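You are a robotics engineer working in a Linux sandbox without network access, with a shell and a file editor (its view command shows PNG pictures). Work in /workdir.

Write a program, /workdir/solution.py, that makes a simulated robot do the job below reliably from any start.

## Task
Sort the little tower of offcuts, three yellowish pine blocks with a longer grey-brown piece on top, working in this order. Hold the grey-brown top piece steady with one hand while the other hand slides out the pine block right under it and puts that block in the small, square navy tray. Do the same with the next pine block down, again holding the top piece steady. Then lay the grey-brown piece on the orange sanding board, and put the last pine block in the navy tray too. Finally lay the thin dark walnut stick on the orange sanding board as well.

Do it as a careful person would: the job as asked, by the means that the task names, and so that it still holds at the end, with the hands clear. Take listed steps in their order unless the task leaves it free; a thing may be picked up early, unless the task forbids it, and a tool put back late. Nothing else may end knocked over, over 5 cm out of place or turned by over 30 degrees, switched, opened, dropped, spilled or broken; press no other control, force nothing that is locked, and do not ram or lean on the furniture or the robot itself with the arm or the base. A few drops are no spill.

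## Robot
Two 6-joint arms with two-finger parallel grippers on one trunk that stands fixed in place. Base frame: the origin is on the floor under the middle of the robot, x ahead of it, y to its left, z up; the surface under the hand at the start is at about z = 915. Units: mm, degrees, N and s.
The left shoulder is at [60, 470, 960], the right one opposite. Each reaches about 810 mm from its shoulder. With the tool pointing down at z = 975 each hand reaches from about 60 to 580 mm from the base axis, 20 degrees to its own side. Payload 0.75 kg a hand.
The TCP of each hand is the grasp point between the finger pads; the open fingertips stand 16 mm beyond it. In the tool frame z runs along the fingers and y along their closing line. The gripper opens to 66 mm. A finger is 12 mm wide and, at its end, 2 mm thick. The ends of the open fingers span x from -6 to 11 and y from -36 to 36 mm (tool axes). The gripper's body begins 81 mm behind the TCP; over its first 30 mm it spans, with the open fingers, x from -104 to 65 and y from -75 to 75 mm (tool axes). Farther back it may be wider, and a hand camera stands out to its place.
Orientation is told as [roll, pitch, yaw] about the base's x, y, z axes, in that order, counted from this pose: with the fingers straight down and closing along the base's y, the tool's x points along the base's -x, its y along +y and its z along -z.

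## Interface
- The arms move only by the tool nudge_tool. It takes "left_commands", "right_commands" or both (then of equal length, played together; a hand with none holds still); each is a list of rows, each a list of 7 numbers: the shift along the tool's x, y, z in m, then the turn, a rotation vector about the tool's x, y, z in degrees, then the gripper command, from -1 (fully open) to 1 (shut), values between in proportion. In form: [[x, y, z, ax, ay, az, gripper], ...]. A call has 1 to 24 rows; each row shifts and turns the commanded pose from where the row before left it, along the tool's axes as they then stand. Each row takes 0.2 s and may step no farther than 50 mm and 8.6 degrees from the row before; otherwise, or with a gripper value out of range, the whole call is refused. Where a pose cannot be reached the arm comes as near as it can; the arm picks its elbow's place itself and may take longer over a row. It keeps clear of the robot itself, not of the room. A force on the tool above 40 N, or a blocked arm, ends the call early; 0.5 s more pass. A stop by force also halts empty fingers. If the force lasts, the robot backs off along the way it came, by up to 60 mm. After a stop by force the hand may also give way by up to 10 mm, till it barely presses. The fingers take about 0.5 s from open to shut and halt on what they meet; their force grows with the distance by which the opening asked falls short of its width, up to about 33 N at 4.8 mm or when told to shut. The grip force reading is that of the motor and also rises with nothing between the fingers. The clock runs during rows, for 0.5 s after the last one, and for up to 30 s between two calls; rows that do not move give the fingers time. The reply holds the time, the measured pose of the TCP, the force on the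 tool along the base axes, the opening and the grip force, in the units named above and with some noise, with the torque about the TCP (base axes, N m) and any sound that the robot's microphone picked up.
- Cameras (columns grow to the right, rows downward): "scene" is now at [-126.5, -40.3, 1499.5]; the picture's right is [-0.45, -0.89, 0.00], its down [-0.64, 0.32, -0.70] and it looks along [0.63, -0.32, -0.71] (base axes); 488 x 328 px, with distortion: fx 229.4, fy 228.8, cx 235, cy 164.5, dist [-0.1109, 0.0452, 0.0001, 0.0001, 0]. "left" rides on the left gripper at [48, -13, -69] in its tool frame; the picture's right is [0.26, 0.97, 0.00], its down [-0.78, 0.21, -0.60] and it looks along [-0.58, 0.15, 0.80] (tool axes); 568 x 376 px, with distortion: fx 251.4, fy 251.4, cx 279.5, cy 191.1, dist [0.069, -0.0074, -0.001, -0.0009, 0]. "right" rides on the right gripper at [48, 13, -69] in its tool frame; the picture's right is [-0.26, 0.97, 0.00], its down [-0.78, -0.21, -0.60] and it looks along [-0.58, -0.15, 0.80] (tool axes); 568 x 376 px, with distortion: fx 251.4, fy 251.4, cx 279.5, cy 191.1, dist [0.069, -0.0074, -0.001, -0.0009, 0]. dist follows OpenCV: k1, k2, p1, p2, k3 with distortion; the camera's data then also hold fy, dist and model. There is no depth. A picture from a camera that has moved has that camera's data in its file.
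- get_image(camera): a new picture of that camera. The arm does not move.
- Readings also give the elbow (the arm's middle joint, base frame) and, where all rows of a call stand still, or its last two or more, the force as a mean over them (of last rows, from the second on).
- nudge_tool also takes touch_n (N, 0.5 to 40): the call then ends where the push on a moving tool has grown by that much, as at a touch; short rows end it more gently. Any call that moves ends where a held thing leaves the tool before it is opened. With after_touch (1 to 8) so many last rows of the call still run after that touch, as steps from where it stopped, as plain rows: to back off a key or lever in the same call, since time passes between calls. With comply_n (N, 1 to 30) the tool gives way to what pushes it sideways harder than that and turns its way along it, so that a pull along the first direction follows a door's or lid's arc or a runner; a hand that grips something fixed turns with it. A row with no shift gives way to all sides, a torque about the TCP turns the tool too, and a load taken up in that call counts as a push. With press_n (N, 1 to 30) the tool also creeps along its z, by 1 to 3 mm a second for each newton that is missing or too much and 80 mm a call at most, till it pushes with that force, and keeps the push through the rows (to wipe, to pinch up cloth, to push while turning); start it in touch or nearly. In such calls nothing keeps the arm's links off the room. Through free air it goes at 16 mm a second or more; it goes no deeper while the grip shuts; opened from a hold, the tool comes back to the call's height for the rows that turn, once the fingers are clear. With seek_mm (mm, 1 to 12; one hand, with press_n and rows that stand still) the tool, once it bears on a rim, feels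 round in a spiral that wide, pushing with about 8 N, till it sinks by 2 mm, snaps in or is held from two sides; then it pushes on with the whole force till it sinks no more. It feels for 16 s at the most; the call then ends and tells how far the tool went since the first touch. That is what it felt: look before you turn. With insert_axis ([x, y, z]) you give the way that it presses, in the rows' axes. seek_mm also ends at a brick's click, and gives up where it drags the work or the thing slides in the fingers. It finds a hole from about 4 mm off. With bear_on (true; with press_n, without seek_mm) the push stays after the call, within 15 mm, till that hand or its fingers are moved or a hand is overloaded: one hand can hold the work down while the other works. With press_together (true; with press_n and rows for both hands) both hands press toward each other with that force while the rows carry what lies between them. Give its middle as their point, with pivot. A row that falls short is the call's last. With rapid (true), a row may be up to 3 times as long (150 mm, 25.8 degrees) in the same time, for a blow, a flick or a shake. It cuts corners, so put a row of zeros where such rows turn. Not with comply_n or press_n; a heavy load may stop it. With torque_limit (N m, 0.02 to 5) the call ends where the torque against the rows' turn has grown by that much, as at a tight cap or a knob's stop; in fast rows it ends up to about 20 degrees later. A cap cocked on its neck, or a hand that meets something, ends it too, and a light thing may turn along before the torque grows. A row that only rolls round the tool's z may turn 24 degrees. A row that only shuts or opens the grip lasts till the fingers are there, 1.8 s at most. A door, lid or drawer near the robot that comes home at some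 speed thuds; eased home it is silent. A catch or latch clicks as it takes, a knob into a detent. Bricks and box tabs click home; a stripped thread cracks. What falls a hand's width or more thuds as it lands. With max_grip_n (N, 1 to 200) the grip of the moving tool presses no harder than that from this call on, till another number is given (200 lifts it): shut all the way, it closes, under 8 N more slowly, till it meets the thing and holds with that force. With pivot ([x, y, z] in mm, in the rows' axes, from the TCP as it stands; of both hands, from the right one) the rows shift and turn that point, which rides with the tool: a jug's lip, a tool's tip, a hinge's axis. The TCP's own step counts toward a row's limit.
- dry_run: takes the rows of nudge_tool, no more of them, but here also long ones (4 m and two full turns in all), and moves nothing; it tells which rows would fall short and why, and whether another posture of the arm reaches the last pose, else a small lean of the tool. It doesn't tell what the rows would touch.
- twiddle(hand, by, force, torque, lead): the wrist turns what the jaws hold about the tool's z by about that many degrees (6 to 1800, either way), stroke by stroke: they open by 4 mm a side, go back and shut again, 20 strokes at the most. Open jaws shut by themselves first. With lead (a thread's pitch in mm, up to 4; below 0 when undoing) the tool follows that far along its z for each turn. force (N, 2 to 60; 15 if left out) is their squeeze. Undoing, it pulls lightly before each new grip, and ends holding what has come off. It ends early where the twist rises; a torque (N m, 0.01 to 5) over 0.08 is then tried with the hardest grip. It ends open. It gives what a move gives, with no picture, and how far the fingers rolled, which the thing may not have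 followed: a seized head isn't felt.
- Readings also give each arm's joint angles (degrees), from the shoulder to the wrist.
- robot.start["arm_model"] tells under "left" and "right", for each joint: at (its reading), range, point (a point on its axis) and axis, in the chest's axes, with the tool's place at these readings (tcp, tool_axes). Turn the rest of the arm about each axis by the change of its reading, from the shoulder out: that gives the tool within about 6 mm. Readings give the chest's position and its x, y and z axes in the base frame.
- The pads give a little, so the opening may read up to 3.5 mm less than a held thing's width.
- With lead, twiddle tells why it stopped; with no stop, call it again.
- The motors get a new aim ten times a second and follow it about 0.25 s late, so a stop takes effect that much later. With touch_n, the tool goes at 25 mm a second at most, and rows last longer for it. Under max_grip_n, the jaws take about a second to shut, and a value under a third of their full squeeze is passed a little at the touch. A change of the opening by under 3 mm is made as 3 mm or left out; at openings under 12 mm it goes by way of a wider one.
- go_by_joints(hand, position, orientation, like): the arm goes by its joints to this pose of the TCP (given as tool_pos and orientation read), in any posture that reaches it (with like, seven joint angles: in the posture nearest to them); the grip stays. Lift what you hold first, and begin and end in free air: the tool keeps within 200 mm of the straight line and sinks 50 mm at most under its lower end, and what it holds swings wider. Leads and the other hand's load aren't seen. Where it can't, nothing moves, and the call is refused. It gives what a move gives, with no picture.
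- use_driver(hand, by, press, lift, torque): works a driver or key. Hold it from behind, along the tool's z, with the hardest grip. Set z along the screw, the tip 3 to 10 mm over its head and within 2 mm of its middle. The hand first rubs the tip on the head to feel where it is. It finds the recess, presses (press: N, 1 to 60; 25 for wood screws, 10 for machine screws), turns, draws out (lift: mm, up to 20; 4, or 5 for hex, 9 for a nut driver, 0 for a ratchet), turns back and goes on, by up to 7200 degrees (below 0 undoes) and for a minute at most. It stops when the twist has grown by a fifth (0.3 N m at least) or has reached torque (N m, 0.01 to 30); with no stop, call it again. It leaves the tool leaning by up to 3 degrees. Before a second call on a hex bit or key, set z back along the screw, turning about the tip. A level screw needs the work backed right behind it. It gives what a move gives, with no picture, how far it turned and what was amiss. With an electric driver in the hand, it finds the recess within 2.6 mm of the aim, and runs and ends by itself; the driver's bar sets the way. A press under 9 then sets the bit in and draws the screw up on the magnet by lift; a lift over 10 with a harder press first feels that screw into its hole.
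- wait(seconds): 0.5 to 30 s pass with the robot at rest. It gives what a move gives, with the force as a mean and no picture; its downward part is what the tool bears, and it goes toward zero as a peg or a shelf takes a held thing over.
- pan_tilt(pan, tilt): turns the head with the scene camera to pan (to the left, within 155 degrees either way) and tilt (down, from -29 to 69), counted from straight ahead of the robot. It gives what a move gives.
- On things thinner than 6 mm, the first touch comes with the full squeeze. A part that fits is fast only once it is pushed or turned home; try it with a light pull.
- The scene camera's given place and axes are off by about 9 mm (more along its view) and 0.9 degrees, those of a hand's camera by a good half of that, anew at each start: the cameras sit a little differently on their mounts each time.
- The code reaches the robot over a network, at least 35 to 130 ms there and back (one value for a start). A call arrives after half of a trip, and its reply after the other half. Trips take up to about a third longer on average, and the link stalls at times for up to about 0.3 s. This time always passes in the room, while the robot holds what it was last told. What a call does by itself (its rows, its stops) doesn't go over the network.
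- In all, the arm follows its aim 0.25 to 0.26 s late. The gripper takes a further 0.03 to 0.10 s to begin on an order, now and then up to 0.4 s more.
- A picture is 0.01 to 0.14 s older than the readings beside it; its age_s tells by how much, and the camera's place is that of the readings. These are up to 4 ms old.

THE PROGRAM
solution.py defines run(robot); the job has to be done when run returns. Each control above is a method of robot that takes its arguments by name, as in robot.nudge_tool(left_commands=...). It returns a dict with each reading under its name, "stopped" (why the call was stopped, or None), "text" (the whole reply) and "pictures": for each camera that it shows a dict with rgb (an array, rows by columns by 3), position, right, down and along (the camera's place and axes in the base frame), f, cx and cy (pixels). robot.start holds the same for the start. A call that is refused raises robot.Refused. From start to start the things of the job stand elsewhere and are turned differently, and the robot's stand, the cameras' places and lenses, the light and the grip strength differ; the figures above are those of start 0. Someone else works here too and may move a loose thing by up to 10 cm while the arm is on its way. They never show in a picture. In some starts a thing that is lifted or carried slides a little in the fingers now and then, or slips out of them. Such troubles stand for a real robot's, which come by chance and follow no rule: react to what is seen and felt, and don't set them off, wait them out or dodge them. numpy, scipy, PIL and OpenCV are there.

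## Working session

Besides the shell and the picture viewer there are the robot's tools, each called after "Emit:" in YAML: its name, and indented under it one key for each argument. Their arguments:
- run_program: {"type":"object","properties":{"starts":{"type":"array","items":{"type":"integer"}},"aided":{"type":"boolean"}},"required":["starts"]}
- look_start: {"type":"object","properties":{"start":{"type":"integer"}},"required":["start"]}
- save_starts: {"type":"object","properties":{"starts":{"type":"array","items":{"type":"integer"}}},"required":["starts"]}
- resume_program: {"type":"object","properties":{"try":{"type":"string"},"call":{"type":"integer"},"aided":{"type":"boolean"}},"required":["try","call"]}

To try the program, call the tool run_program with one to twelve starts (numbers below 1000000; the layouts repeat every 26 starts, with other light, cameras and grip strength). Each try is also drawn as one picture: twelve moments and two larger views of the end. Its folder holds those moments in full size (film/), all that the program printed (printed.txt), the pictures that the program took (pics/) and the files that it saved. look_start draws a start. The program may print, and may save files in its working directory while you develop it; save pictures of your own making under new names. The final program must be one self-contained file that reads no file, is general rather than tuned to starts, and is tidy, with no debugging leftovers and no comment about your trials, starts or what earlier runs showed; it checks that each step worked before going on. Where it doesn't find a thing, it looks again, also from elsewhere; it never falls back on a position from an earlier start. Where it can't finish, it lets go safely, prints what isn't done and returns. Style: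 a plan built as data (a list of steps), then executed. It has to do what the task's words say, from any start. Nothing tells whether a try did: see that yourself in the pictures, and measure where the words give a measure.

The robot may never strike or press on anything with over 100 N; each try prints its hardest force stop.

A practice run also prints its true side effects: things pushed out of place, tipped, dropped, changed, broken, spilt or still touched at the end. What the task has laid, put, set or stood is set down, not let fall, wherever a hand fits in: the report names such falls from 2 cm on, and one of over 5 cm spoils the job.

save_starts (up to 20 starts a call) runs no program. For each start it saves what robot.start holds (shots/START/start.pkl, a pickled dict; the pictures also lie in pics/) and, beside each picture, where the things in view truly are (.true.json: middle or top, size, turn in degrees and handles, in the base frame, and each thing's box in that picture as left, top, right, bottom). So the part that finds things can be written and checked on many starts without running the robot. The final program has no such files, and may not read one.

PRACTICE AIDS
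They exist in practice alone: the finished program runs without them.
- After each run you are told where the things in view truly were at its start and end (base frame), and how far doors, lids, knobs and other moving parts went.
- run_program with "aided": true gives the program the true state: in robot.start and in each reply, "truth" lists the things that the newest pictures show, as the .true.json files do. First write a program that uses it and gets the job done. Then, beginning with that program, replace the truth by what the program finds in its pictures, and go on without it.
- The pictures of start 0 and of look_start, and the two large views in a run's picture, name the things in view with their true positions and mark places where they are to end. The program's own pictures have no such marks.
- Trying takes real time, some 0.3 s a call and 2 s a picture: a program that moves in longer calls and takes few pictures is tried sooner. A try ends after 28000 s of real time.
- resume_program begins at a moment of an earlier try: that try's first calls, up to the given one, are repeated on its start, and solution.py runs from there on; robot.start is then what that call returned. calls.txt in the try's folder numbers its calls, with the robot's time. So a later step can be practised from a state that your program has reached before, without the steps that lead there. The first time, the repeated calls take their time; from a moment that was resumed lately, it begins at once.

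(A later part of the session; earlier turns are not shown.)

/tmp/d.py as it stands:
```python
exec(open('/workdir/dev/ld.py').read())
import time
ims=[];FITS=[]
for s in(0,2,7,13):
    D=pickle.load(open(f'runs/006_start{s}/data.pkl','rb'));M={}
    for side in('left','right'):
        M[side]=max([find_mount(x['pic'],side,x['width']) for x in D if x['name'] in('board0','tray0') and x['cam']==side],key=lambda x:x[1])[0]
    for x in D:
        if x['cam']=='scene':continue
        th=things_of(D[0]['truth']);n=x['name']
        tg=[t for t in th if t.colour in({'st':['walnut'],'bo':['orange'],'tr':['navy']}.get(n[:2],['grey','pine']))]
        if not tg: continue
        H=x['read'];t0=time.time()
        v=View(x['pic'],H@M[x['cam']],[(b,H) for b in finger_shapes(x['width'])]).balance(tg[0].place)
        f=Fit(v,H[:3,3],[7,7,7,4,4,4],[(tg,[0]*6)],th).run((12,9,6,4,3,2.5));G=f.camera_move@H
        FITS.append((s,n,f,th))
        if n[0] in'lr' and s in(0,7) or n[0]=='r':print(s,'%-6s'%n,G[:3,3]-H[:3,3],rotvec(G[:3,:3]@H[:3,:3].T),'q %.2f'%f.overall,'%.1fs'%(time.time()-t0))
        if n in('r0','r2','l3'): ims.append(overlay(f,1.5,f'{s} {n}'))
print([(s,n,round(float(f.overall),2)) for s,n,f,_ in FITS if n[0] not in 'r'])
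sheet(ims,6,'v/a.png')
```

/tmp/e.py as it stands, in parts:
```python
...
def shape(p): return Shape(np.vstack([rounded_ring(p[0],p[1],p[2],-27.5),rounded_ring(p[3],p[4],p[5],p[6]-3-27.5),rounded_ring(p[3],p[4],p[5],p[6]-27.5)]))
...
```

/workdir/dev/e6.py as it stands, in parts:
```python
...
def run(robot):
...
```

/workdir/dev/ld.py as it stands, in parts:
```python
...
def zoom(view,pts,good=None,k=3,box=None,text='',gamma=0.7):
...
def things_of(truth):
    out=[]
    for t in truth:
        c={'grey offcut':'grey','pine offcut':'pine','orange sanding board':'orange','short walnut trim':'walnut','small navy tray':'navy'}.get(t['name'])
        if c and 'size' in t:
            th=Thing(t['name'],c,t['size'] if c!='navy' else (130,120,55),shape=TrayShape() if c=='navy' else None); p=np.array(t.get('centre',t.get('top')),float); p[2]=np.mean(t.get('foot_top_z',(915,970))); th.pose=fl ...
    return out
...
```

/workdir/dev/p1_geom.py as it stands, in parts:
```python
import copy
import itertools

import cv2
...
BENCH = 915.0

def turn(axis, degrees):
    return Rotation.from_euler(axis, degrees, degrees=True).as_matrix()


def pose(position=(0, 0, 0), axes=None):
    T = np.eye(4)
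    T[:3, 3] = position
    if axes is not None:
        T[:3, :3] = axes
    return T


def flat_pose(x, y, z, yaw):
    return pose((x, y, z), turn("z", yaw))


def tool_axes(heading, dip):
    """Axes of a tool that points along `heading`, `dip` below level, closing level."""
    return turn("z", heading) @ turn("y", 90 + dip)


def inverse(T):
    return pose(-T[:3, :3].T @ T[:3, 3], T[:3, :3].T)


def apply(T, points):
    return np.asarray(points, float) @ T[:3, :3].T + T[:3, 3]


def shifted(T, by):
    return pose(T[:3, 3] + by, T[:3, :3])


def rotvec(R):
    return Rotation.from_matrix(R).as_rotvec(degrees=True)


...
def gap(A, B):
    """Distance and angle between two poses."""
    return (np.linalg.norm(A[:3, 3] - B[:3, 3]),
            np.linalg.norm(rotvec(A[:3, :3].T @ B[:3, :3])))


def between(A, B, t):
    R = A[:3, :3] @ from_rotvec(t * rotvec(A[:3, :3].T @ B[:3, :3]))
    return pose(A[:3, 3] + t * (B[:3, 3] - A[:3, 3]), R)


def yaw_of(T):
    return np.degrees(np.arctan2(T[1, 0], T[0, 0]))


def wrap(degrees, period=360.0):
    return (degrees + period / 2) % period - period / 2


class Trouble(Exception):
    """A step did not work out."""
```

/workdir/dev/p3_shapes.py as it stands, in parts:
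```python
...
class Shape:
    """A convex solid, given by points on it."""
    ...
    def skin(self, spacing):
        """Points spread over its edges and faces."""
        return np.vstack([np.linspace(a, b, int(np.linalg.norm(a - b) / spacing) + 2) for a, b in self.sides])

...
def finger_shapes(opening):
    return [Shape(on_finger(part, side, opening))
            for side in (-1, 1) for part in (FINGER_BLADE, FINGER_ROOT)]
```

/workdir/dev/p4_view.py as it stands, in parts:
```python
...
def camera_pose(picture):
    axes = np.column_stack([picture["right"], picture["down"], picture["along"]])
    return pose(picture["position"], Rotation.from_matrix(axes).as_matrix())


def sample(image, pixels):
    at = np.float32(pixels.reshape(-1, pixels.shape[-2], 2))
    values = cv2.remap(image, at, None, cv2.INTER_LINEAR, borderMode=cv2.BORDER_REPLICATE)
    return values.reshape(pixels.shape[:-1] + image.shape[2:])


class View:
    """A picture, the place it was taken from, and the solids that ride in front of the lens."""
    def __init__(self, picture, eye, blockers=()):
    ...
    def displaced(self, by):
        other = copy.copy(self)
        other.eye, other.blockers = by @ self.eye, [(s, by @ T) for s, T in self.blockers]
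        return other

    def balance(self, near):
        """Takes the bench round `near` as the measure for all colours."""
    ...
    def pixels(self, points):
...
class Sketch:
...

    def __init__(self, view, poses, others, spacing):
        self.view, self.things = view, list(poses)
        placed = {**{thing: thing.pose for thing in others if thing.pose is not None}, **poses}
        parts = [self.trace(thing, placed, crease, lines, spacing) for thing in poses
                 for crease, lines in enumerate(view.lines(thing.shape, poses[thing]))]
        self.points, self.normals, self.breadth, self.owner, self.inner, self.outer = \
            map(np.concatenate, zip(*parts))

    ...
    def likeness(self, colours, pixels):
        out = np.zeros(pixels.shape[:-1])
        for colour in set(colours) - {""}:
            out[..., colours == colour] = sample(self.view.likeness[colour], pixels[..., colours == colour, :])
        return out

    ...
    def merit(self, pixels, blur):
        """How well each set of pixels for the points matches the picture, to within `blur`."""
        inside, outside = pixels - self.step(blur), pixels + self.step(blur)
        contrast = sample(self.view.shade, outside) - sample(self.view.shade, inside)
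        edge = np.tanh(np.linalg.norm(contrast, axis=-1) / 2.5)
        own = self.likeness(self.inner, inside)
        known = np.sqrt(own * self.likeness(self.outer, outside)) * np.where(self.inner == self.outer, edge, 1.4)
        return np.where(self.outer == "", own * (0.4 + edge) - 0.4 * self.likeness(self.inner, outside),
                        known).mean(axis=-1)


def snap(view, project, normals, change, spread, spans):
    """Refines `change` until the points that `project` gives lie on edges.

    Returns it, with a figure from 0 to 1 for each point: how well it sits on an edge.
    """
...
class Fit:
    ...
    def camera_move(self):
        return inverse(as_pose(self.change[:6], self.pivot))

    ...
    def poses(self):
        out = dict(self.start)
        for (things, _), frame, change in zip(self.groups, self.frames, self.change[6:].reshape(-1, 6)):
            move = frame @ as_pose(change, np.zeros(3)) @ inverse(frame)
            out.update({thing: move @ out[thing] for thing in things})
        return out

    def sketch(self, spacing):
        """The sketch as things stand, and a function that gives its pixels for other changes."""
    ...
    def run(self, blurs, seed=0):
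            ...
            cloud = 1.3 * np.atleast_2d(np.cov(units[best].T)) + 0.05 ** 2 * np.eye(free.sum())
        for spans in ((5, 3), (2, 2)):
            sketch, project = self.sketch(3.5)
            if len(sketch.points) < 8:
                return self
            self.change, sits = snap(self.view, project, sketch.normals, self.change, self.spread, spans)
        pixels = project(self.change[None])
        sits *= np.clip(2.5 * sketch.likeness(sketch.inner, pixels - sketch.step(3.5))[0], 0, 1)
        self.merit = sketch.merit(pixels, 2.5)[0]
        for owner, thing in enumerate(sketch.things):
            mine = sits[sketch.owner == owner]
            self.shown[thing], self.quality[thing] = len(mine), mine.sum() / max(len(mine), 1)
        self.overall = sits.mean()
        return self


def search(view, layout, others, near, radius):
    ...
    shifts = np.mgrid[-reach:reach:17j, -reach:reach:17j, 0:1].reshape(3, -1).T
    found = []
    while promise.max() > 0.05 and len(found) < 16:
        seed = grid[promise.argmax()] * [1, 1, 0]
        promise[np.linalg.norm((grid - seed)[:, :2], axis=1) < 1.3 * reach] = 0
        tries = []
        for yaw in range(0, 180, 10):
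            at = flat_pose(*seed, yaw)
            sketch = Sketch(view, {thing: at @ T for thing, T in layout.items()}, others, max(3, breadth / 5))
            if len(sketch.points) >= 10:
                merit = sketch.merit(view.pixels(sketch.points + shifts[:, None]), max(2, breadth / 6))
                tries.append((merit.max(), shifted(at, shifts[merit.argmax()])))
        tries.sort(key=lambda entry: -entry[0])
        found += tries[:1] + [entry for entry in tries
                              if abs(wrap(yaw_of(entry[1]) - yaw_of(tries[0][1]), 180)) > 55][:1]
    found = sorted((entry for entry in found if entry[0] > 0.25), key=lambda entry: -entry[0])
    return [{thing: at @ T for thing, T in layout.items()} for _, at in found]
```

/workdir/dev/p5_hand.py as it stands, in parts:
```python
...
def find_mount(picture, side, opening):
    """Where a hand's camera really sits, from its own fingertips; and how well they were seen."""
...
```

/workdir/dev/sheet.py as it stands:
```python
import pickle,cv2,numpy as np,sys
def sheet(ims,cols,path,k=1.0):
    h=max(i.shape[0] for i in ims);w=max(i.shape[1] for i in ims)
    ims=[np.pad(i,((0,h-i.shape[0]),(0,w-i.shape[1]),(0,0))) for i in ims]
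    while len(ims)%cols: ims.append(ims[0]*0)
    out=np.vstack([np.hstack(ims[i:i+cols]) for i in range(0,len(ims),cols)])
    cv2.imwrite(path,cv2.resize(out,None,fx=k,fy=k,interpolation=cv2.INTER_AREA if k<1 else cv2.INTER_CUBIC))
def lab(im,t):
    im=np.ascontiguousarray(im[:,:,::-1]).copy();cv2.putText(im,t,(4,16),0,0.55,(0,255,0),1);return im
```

```bash
cd /workdir; python - <<'E'
s=open('/workdir/dev/p4_view.py').read()
s=s.replace('''    def __init__(self, view, poses, others, spacing):
        self.view, self.things = view, list(poses)
        placed = {**{thing: thing.pose for thing in others if thing.pose is not None}, **poses}
''','''    def __init__(self, view, poses, others, spacing):
        self.view, self.things = view, list(poses)
        placed = {**{thing: thing.pose for thing in others if thing.pose is not None}, **poses}
        extent = np.ptp(view.pixels(np.vstack([apply(T, thing.shape.points) for thing, T in poses.items()])), axis=0)
        spacing = np.clip(np.linalg.norm(extent) / 15, 1.5, spacing)
''')
s=s.replace('''        self.merit = sketch.merit(pixels, 2.5)[0]
''','''        self.merit = sketch.merit(pixels, 2.5)[0] * sketch.footing(pixels)[0]
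''')
s=s.replace('''        return np.where(self.outer == "", own * (0.4 + edge) - 0.4 * self.likeness(self.inner, outside),
                        known).mean(axis=-1)
''','''        return np.where(self.outer == "", own * (0.4 + edge) - 0.4 * self.likeness(self.inner, outside),
                        known).mean(axis=-1)

    def footing(self, pixels):
        """How far the things are surrounded by something as bright as the bench."""
        around = sample(self.view.bright, pixels + 5 * self.normals)[..., self.outer == ""]
        return 0.25 + 0.75 * around.sum(axis=-1) / max(around.shape[-1], 1)
''')
s=s.replace('''                merit = sketch.merit(view.pixels(sketch.points + shifts[:, None]), max(2, breadth / 6))
''','''                pixels = view.pixels(sketch.points + shifts[:, None])
                merit = sketch.merit(pixels, max(2, breadth / 6)) * sketch.footing(pixels)
''').replace("others, max(3, breadth / 5))","others, 8)").replace("entry[0] > 0.25","entry[0] > 0.2")
open('/workdir/dev/p4_view.py','w').write(s)
E
export OMP_NUM_THREADS=1; (python /tmp/f.py 0 13 > /tmp/o1 2>&1 & python /tmp/f.py 13 26 > /tmp/o2 2>&1; wait); cat /tmp/o1 /tmp/o2
```

```text
 0 |   -6   18  -1 q0.88/0.12 |  544   42 -80 q1.12/0.00 |   -5   15  -1 q0.61/0.00 |  -10   14  -1 q1.26/0.54 7.7s
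 1 |   11   10  -0 q0.82/0.11 |   16   17 -83 q0.55/0.00 |   17    8   1 q0.47/0.00 |   13    1   0 q1.22/0.00 7.5s
 2 |  -31    3   1 q0.57/0.14 |  -34    6   0 q0.83/0.00 |  -37   12   2 q0.27/0.12 |  -28    8   0 q0.95/0.00 7.0s
 3 |    4    3   1 q0.94/0.11 |  686   94   2 q1.17/0.00 |    9    4   1 q0.53/0.00 |   11   -2   1 q1.16/0.00 8.3s
 4 |   -0    5  -0 q0.76/0.11 |    2    6  -0 q0.96/0.00 |   -0    6   0 q0.64/0.00 |   -1    5   0 q1.26/0.37 5.9s
 5 |   -2   -0  -1 q0.83/0.11 |    9   -2  -3 q1.29/0.00 |    0   -1  -1 q0.57/0.00 |   -3   -4  -0 q1.07/0.36 8.0s
 6 |   -2   -1   0 q0.64/0.15 |   -0   -1   0 q1.09/0.00 |    1   -2   0 q0.80/0.00 |   -0   -2   0 q1.27/0.00 7.1s
 7 |  -14   -8  -0 q0.86/0.10 |  -15  -11  -2 q0.89/0.00 |  -18   -9  -1 q0.30/0.21 |  -12   -2  -1 q1.18/0.36 7.0s
 8 |    5    6  -1 q0.90/0.05 |    7    5  -0 q0.76/0.00 |    2    4  -0 q0.25/0.19 |    1    5  -1 q1.27/0.00 7.6s
 9 |    7    5  -0 q0.88/0.10 |   11    4   0 q1.16/0.00 |   10    4  -1 q0.58/0.13 |    7    6   0 q1.21/0.12 8.0s
10 |    6   12   0 q0.83/0.11 |   12   15  -0 q1.05/0.00 |   10   14   1 q0.61/0.15 |    5    8   1 q1.15/0.52 7.9s
11 |  -16   -5  -2 q0.74/0.11 |  -14  -10  -2 q1.02/0.00 |  -29   -5  -2 q0.48/0.00 |  -21   -1  -0 q0.96/0.00 7.3s
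12 |  -17   15   0 q0.93/0.13 |  -16   17  -0 q1.10/0.00 |  -16   18   1 q0.47/0.28 |  -13   15   1 q1.13/0.39 7.9s
13 |   17    6   1 q0.86/0.10 |   21    9  -1 q0.97/0.00 |   25   -2   1 q0.67/0.00 |   17    2   0 q1.24/0.41 6.8s
14 |   -8   -6  -1 q0.85/0.12 |  542   15 -82 q1.18/0.00 |  -10  -10  -1 q0.75/0.00 |  -13   -7   0 q1.24/0.44 7.5s
15 |   16  -21   1 q0.93/0.12 |   22  -22  -0 q1.17/0.00 |   30  -39   0 q0.52/0.15 |   20  -29   1 q1.24/0.76 6.9s
16 |  -32   -9  -1 q0.53/0.13 |  498   46  -7 q0.68/0.00 |  -51  -11  -1 q0.16/0.12 |  -34    1  -2 q1.01/0.83 6.5s
17 |   14   10   1 q0.86/0.11 |   16   13   3 q0.30/0.00 |   17   14   1 q0.18/0.08 |   17   10   1 q1.11/0.30 5.9s
18 |   -9    2   0 q0.83/0.17 |   -4    2   3 q0.44/0.00 |   -6   -2   0 q0.32/0.09 |   -7   -1   0 q1.22/0.33 5.9s
19 |    5    4   0 q0.94/0.16 |   11    6  -2 q0.71/0.00 |   10    5   1 q0.41/0.00 |    3   -0  -0 q1.22/0.00 5.9s
20 |   10   -6   0 q0.99/0.11 |   11   -5  -2 q0.43/0.00 |   10   -7   0 q0.78/0.00 |   10   -6   0 q1.29/0.00 7.3s
21 |    9   -6  -1 q0.93/0.12 |  609   21  74 q1.20/0.00 |    9   -6  -0 q0.59/0.29 |    5   -5  -0 q1.30/0.57 7.0s
22 |   -0   26   0 q0.67/0.13 |   -4   24 -26 q0.45/0.00 | -107    8   6 q0.07/0.06 |    4   25   1 q1.01/0.24 7.4s
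23 |    3   -0  -0 q0.93/0.13 |  609   22  -5 q1.10/0.00 |    6   -4  -0 q0.69/0.00 |    1   -1  -1 q1.21/0.53 8.0s
24 |   -6    2   0 q0.84/0.13 |   -5    4   2 q1.28/0.00 |   -6    5   1 q0.54/0.00 |   -5    4   1 q1.09/0.04 5.7s
25 |   -6    0  -0 q0.87/0.11 |  609   11  84 q0.99/0.00 |  -11    1  -1 q0.57/0.20 |   -8    3  -0 q1.12/0.00 6.9s
```

```bash
cd /workdir; python - <<'E'
s=open('/workdir/dev/p1_geom.py').read()
s=s.replace("import copy\n","import copy\nimport functools\n")
s=s.replace('''def turn(axis, degrees):
    return Rotation.from_euler(axis, degrees, degrees=True).as_matrix()
''','''def turn(axes, *angles):
    """Turns about the named axes, each about its axis as the turns before have left it."""
    R = np.eye(3)
    for axis, angle in zip(axes, np.radians(angles)):
        i, j = {"x": (1, 2), "y": (2, 0), "z": (0, 1)}[axis]
        step, c, s = np.eye(3), np.cos(angle), np.sin(angle)
        step[i, i], step[i, j], step[j, i], step[j, j] = c, -s, s, c
        R = R @ step
    return R
''').replace('turn("z", heading) @ turn("y", 90 + dip)','turn("zy", heading, 90 + dip)')
s=s.replace('''def wrap(''','''def tilt_of(T):
    return np.degrees(np.arccos(np.clip(T[2, 2], -1, 1)))


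def ahead(T):
    """The level direction in which a tool points."""
    way = np.array([T[1, 1], -T[0, 1], 0])
    return way / np.linalg.norm(way)


def backed(T, back, up):
    return shifted(T, [0, 0, up] - back * ahead(T))


def wrap(''')
open('/workdir/dev/p1_geom.py','w').write(s)
E
cat > dev/p2_arm.py <<'E'

# ---------------------------------------------------------------------- arms

UPPER_ARM, FOREARM, HAND = np.hypot(300, 60), 300.0, 200.0
ELBOW_SET = np.degrees(np.arctan2(60, 300))
JOINT_LOW = np.array([-170, -100, 28, -170, 8, -168.0])
JOINT_HIGH = np.array([170, 67, 172, 170, 123, 168.0])
JOINT_SCATTER = np.array([0.06, 0.12, 0.13, 0.18, 0.08, 0.15])
FULL_OPENING = 66.0
TOOL_DOWN = np.diag([-1, 1, -1.0])


class Link:
    """The robot, and the newest readings that it gave."""

    def __init__(self, robot):
        self.robot, self.readings = robot, robot.start

    def do(self, control, **arguments):
        """Runs a control that moves the robot; returns why it stopped early, or None."""
        try:
            self.readings = getattr(self.robot, control)(**arguments)
        except self.robot.Refused as refusal:
            return str(refusal)
        return self.readings["stopped"] or next((key for key in self.readings if "out of reach" in key), None)

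    def picture(self, camera):
        return self.robot.get_image(camera=camera)["pictures"][camera]


class Arm:
    """One arm, steered so that its read pose arrives where it is wanted.

    Each joint sticks until its aim is a dead band away, so every aim is given
    that much lead in the direction in which the joint has to go.
    """

    def __init__(self, link, side):
        self.link, self.side = link, side
        self.shoulder = np.array([60.0, 470.0 if side == "left" else -470.0, 960.0])
        self.aim = None
        self.grip = -1.0
        self.learned = np.zeros((2, 6))
        self.way = np.zeros(6)

    @property
    def read(self):
        angles = self.link.readings[self.side + "_orientation"]
        return pose(self.link.readings[self.side + "_tool_pos"], turn("zyx", *angles[::-1]) @ TOOL_DOWN)

    @property
    def width(self):
        return self.link.readings[self.side + "_width"]

    def forward(self, q):
        elbow = self.shoulder + turn("zy", q[0], q[1] + ELBOW_SET)[:, 2] * UPPER_ARM
        fore = turn("zy", q[0], q[1] + q[2])
        axes = fore @ turn("zyz", *q[3:])
        return pose(elbow + fore[:, 2] * FOREARM + axes[:, 2] * HAND, axes)

    def joints(self, T):
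        wrist = T[:3, 3] - T[:3, 2] * HAND - self.shoulder
        out = np.hypot(wrist[0], wrist[1])
        bend = np.arccos(np.clip((wrist @ wrist - UPPER_ARM ** 2 - FOREARM ** 2)
                                 / (2 * UPPER_ARM * FOREARM), -1, 1))
        lean = np.arctan2(out, wrist[2]) - np.arctan2(FOREARM * np.sin(bend), UPPER_ARM + FOREARM * np.cos(bend))
        swing, lean, bend = np.degrees([np.arctan2(wrist[1], wrist[0]), lean, bend])
        M = turn("zy", swing, lean + bend).T @ T[:3, :3]
        wrist_joints = np.degrees([np.arctan2(M[1, 2], M[0, 2]), np.arccos(np.clip(M[2, 2], -1, 1)),
                                   np.arctan2(M[2, 1], -M[2, 0])])
        return np.array([swing, lean - ELBOW_SET, bend + ELBOW_SET, *wrist_joints])

    def spare(self, T):
        """How far the nearest joint is from its limit at this pose."""
        q = self.joints(T)
        return min((q - JOINT_LOW).min(), (JOINT_HIGH - q).min())

    def leads(self, q):
        """How far the aim must lead each joint to move it backward and forward."""
        T = self.forward(q)
        out = np.linalg.norm((T[:3, 3] - T[:3, 2] * HAND / 2 - self.shoulder)[:2])
        weight = np.array([-T[1, 2], T[0, 2], 0]) @ turn("zyz", q[0], q[1] + q[2], q[3])
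        middle = np.array([0, 0.17 - out / 322, -0.35, -0.45 * weight[2], -0.35 * weight[1], 0])
        half = np.array([0.15, 0.24 + out / 570, 0.48, 0.25, 0.28, 0.25])
        return self.learned + [middle - half, middle + half]

    def anchor(self):
        """Sets a known aim, where the arm stands; rows only tell how the aim is to change."""
        q = self.joints(self.read)
        aim = self.forward(q + self.leads(q).mean(axis=0))
        angles = Rotation.from_matrix(aim[:3, :3] @ TOOL_DOWN).as_euler("xyz", degrees=True)
        why = self.link.do("go_by_joints", hand=self.side, position=aim[:3, 3].tolist(), orientation=angles.tolist())
        self.aim = self.read if why else aim

    def send(self, aims, rests=0):
        if self.aim is None:
            self.anchor()
        rows = []
        for aim in aims:
            distance, angle = gap(self.aim, aim)
            parts = int(max(distance / 48, angle / 8.3)) + 1
            for step in [between(self.aim, aim, (k + 1) / parts) for k in range(parts)]:
                change = inverse(self.aim) @ step
                rows.append([*(change[:3, 3] / 1000), *rotvec(change[:3, :3]), self.grip])
                self.aim = step
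        rows += [[0, 0, 0, 0, 0, 0, self.grip]] * rests
        for first in range(0, len(rows), 24):
            batch = [[float(value) for value in row] for row in rows[first:first + 24]]
            why = self.link.do("nudge_tool", **{self.side + "_commands": batch})
            if why:
                self.aim = None
                raise Trouble(f"the {self.side} arm was stopped: {why}")

    def follow(self, path, caution=0.0, rests=1, free=True):
        """Runs along a list of joint positions and, in free air, learns from where it ends."""
        start = self.joints(self.read)
        way, aims = np.zeros(6), []
        for before, q in zip([start] + path, path):
            way = np.clip(way + (q - before) / 0.04, -1, 1)
            back, forth = self.leads(q)
            share = way * np.where(way * self.way > 0.9, 1, 1 - caution)
            aims.append(self.forward(q + (forth + back) / 2 + share * (forth - back) / 2))
        self.send(aims, rests)
        end = self.joints(self.read)
        surprise = self.joints(self.aim) - end - self.leads(end)
        for j in np.flatnonzero((np.abs(way) > 0.9) & free):
            side = int(way[j] > 0)
            if abs(end[j] - start[j]) > 0.12:
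                change = np.clip(surprise[side, j], -0.6, 0.6)
                self.learned[side, j] += 0.55 * change
                self.learned[1 - side, j] += 0.15 * change
            elif surprise[side, j] * way[j] > 0:
                self.learned[side, j] += min(abs(surprise[side, j]), 0.3) * way[j]
        self.learned = np.clip(self.learned, -0.9, 0.9)
        self.way = way

    def line(self, goal, step=15.0, free=True):
        """Moves the tool straight to `goal`, about `step` mm a row."""
        distance, angle = gap(self.read, goal)
        count = int(max(distance, 4 * angle) / step) + 2
        self.follow([self.joints(between(self.read, goal, t)) for t in eased(count)], free=free)

    def trim(self, goal):
        """One small correction, by those joints that are likeliest to improve things."""
        now = self.joints(self.read)
        here = self.forward(now)

        def miss(T):
            return np.r_[T[:3, 3] - here[:3, 3], 0.6 * rotvec(T[:3, :3] @ here[:3, :3].T)]

        J = np.column_stack([miss(self.forward(now + 0.1 * e)) * 10 for e in np.eye(6)])
        scatter = (np.linalg.norm(J, axis=0) * JOINT_SCATTER) ** 2
        options = []
        for used in map(np.array, itertools.product([False, True], repeat=6)):
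            if used.any():
                change = np.zeros(6)
                change[used] = np.linalg.lstsq(J[:, used], miss(goal), rcond=None)[0]
                options.append((np.sum((J @ change - miss(goal)) ** 2) + scatter[used].sum(), change))
        change = min(options, key=lambda option: option[0])[1]
        self.follow([now + change / 2, now + change], caution=0.25)

    def settle(self, goal, within=1.0, tries=6):
        """Moves straight to `goal`, corrects until the tool is there, and rests."""
        for _ in range(tries):
            distance, angle = gap(self.read, goal)
            if distance < within and angle < 1.2 * within:
                break
            if distance > 5 or angle > 2.5:
                self.line(goal, 8)
            else:
                self.trim(goal)
        self.relax()

    def relax(self):
        """Takes the lead off the joints, so that the arm neither pushes nor creeps on."""
        self.follow([self.joints(self.read)], rests=0)

    def fingers(self, opening):
        self.grip = float(np.clip(1 - 2 * opening / FULL_OPENING, -1, 1))
        self.send([], rests=3)


def eased(count):
    return (1 - np.cos(np.pi * np.arange(1, count + 1) / count)) / 2
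E
python - <<'E'
s=open('/workdir/dev/p5_hand.py').read()
s+='''

@functools.lru_cache(maxsize=None)
def hand_parts(side, opening):
    """The solids of the fingers, and those of the rest of a hand, in the tool's frame."""
    return finger_shapes(opening), HAND_BODY + [Shape(apply(MOUNTS[side], CAMERA_CASE.points))]


@functools.lru_cache(maxsize=None)
def hand_skin(side, opening):
    return [np.vstack([shape.skin(spacing) for shape in shapes])
            for shapes, spacing in zip(hand_parts(side, opening), (7, 12))]


class Hand(Arm):
    """An arm with its camera. Poses are true ones here: the pictures tell how far the readings are off."""

    SAFE_HEIGHT = BENCH + 85

    def __init__(self, link, side):
        super().__init__(link, side)
        self.mount = MOUNTS[side]
        self.shift, self.twist = np.zeros(3), np.eye(3)
        self.checked_at = None
        self.held, self.in_hand = None, None

    @property
    def here(self):
        return pose(self.read[:3, 3] + self.shift, self.twist @ self.read[:3, :3])

    def reading(self, T):
        return pose(T[:3, 3] - self.shift, self.twist.T @ T[:3, :3])

    def believe(self, T):
        self.shift, self.twist = T[:3, 3] - self.read[:3, 3], T[:3, :3] @ self.read[:3, :3].T
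        self.checked_at = self.joints(self.read)

    @property
    def doubt(self):
        """The spread of its pose, which grows with the change of posture since the last look."""
        moved_by = 90 if self.checked_at is None else np.abs(self.joints(self.read) - self.checked_at).max()
        return np.minimum(np.repeat([1.5, 0.35], 3) + moved_by * np.repeat([0.14, 0.05], 3), np.repeat([7, 3.5], 3))

    def solids(self):
        return [(shape, self.here) for shapes in hand_parts(self.side, round(self.width)) for shape in shapes]

    def view(self, near):
        fingers = [(shape, self.here) for shape in hand_parts(self.side, round(self.width))[0]]
        return View(self.link.picture(self.side), self.here @ self.mount, fingers).balance(near)

    def lowest(self, T):
        points = np.vstack(hand_skin(self.side, FULL_OPENING))
        if self.held:
            points = np.vstack([points, apply(self.in_hand, self.held.shape.points)])
        return apply(T, points)[:, 2].min()

    def raised(self, T):
        return backed(T, 0, max(0, self.SAFE_HEIGHT - self.lowest(T)))

    def move(self, T, step=15.0, free=True):
        self.line(self.reading(T), step, free)

    def arrive(self, T, within=1.0, tries=6):
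        self.settle(self.reading(T), within, tries)

    def travel(self, goal):
        """Goes to `goal` by the joints, above everything on the bench."""
        if gap(self.here, self.raised(self.here))[0] > 5:
            self.move(self.raised(self.here))
        over = self.raised(goal)
        start, end = self.joints(self.read), self.joints(self.reading(over))
        distance, angle = gap(self.here, over)
        count = int(max(distance / 22, angle / 5, np.abs(end - start).max() / 6)) + 2
        path = [self.forward(start + t * (end - start)) for t in eased(count)]
        self.follow([self.joints(shifted(self.raised(shifted(T, self.shift)), -self.shift)) for T in path])
        self.arrive(goal, 4)

    def touch_down(self, goal, beyond):
        """Lowers onto something until the hand stops following, at most `beyond` past `goal`."""
        for depth in np.r_[np.arange(2.0, -beyond, -3), -beyond]:
            self.move(backed(goal, 0, depth), 3, free=False)
            if self.here[2, 3] - goal[2, 3] - depth > 2.5:
                break
        self.relax()

    def calibrate(self, lookouts):
        """Finds the camera's true place from the first lookout that shows the fingertips well."""
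        best = 0.0
        for lookout in lookouts:
            self.travel(lookout)
            mount, quality = find_mount(self.link.picture(self.side), self.side, self.width)
            if quality > best:
                self.mount, best = mount, quality
            if best > 0.88:
                return
        if best < 0.6:
            raise Trouble(f"the {self.side} camera does not show its fingertips clearly")
'''
open('/workdir/dev/p5_hand.py','w').write(s)
E
cat > /tmp/mk.py <<'E'
exec(open('/workdir/dev/ld.py').read())
L={**pickle.load(open('/tmp/lay0.pkl','rb')),**pickle.load(open('/tmp/lay13.pkl','rb'))};out={}
for s,l in L.items():
    t=l['truth'];off=t['grey'][:3,3]-l['grey'][:3,3]
    tray=t.get('navy',shifted(l['tray'],off*[1.1,1,0]))
    out[s]=dict(tower=t['grey'],tray=tray,board=t['orange']@flat_pose(0,0,0,90),stick=t['walnut'])
    print(s,t['grey'][:2,3],'tray rel',tray[:2,3]-t['grey'][:2,3],'%4.0f'%wrap(yaw_of(tray),180),'board rel',t['orange'][:2,3]-t['grey'][:2,3])
pickle.dump(out,open('/workdir/dev/layouts.pkl','wb'))
E
python /tmp/mk.py
```

```text
0 [370. -50.] tray rel [181.1  74. ]  -80 board rel [ 180. -206.]
1 [370.  50.] tray rel [148.  79.]   13 board rel [ 187. -206.]
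2 [420.   0.] tray rel [159.  60.]    1 board rel [ 250. -190.]
3 [420.   0.] tray rel [262.5  90.8]    2 board rel [ 231. -159.]
4 [370. -50.] tray rel [124.  83.]   89 board rel [ 168. -140.]
5 [420.   0.] tray rel [244.  67.]   27 board rel [ 162. -161.]
6 [370. -50.] tray rel [99. 82.]    0 board rel [ 147. -161.]
7 [420. 100.] tray rel [173.  74.]   15 board rel [ 203. -155.]
8 [420.   0.] tray rel [162.  37.]   -1 board rel [ 274. -203.]
9 [370. -50.] tray rel [179.   7.]   -5 board rel [ 233. -206.]
10 [370. -50.] tray rel [149.  75.]  -78 board rel [ 139. -189.]
11 [370. -50.] tray rel [162.  70.]   78 board rel [ 231. -152.]
12 [370.   0.] tray rel [166. -12.]   74 board rel [ 216. -224.]
13 [370.   0.] tray rel [172.  53.]  -13 board rel [ 247. -154.]
14 [370. -50.] tray rel [180.7  71. ]  -82 board rel [ 144. -138.]
15 [370. -50.] tray rel [168.  78.]  -90 board rel [ 183. -232.]
16 [420.   0.] tray rel [113.3  54.8]   -7 board rel [ 262. -188.]
17 [420. 100.] tray rel [179.  70.]  -90 board rel [ 235. -200.]
18 [420. 100.] tray rel [194.  43.]   71 board rel [ 167. -223.]
19 [370.  50.] tray rel [175.  70.]    2 board rel [ 261. -140.]
20 [370.  50.] tray rel [249.  34.]   79 board rel [ 165. -205.]
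21 [370. -50.] tray rel [229.7  76.8]   74 board rel [ 206. -156.]
22 [420.   0.] tray rel [105.  83.]  -82 board rel [ 188. -211.]
23 [370. -50.] tray rel [236.   72.2]   -5 board rel [ 259. -138.]
24 [370. -50.] tray rel [225.  81.]   15 board rel [ 210. -167.]
25 [370.   0.] tray rel [244.9  10.5]   84 board rel [ 208. -229.]
```

```bash
cd /workdir; cat > /tmp/e.py <<'E'
src=open('/tmp/d.py').read().replace('print(','(lambda *a:0)(')
exec(src)
F={(s,n):f for s,n,f,_ in FITS};ims=[]
for s,n in((0,'l1'),(2,'l2'),(13,'l0'),(2,'scene2')):
    D={x['name']:x for x in pickle.load(open(f'runs/006_start{s}/data.pkl','rb'))}
    H=F[s,'r3'].camera_move@D['r3']['read']
    if n=='scene2':
        v=View(D[n]['pic'],camera_pose(D[n]['pic'])).balance(H[:3,3]);th=things_of(D['survey']['truth']);f=Fit(v,v.eye[:3,3],[9,9,9,1,1,1],[([t for t in th if t.colour!='pine'],[0]*6)],th).run((9,6,4,3,2));H=F[s,'l3'].camera_move@D['l3']['read'];side='left'
    else: f=F[s,n];side='right'
    v=f.view.displaced(f.camera_move);P=[]
    for sh in hand_parts(side,66)[1]:
        for a,b in sh.sides:
            if sh is hand_parts(side,66)[1][-1] or (np.abs(a-b)>1).sum()==1: P.append(np.linspace(a,b,int(np.linalg.norm(a-b)/4)))
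    px=v.pixels(apply(H,np.vstack(P)));c=(px.min(0)+px.max(0))/2;w=(160,140) if n!='scene2' else (96,84)
    c=np.clip(c-np.array(w)/2,0,v.size-w).astype(int)
    ims.append(zoom(v,px,k=450/w[0],box=(*c,*w),gamma=.45,text=f'{s} {n}'));ims.append(zoom(v,px[:0],k=450/w[0],box=(*c,*w),gamma=.45))
sheet(ims[::2]+ims[1::2],4,'v/a.png')
E
python /tmp/e.py
```

```text
(no output)
```

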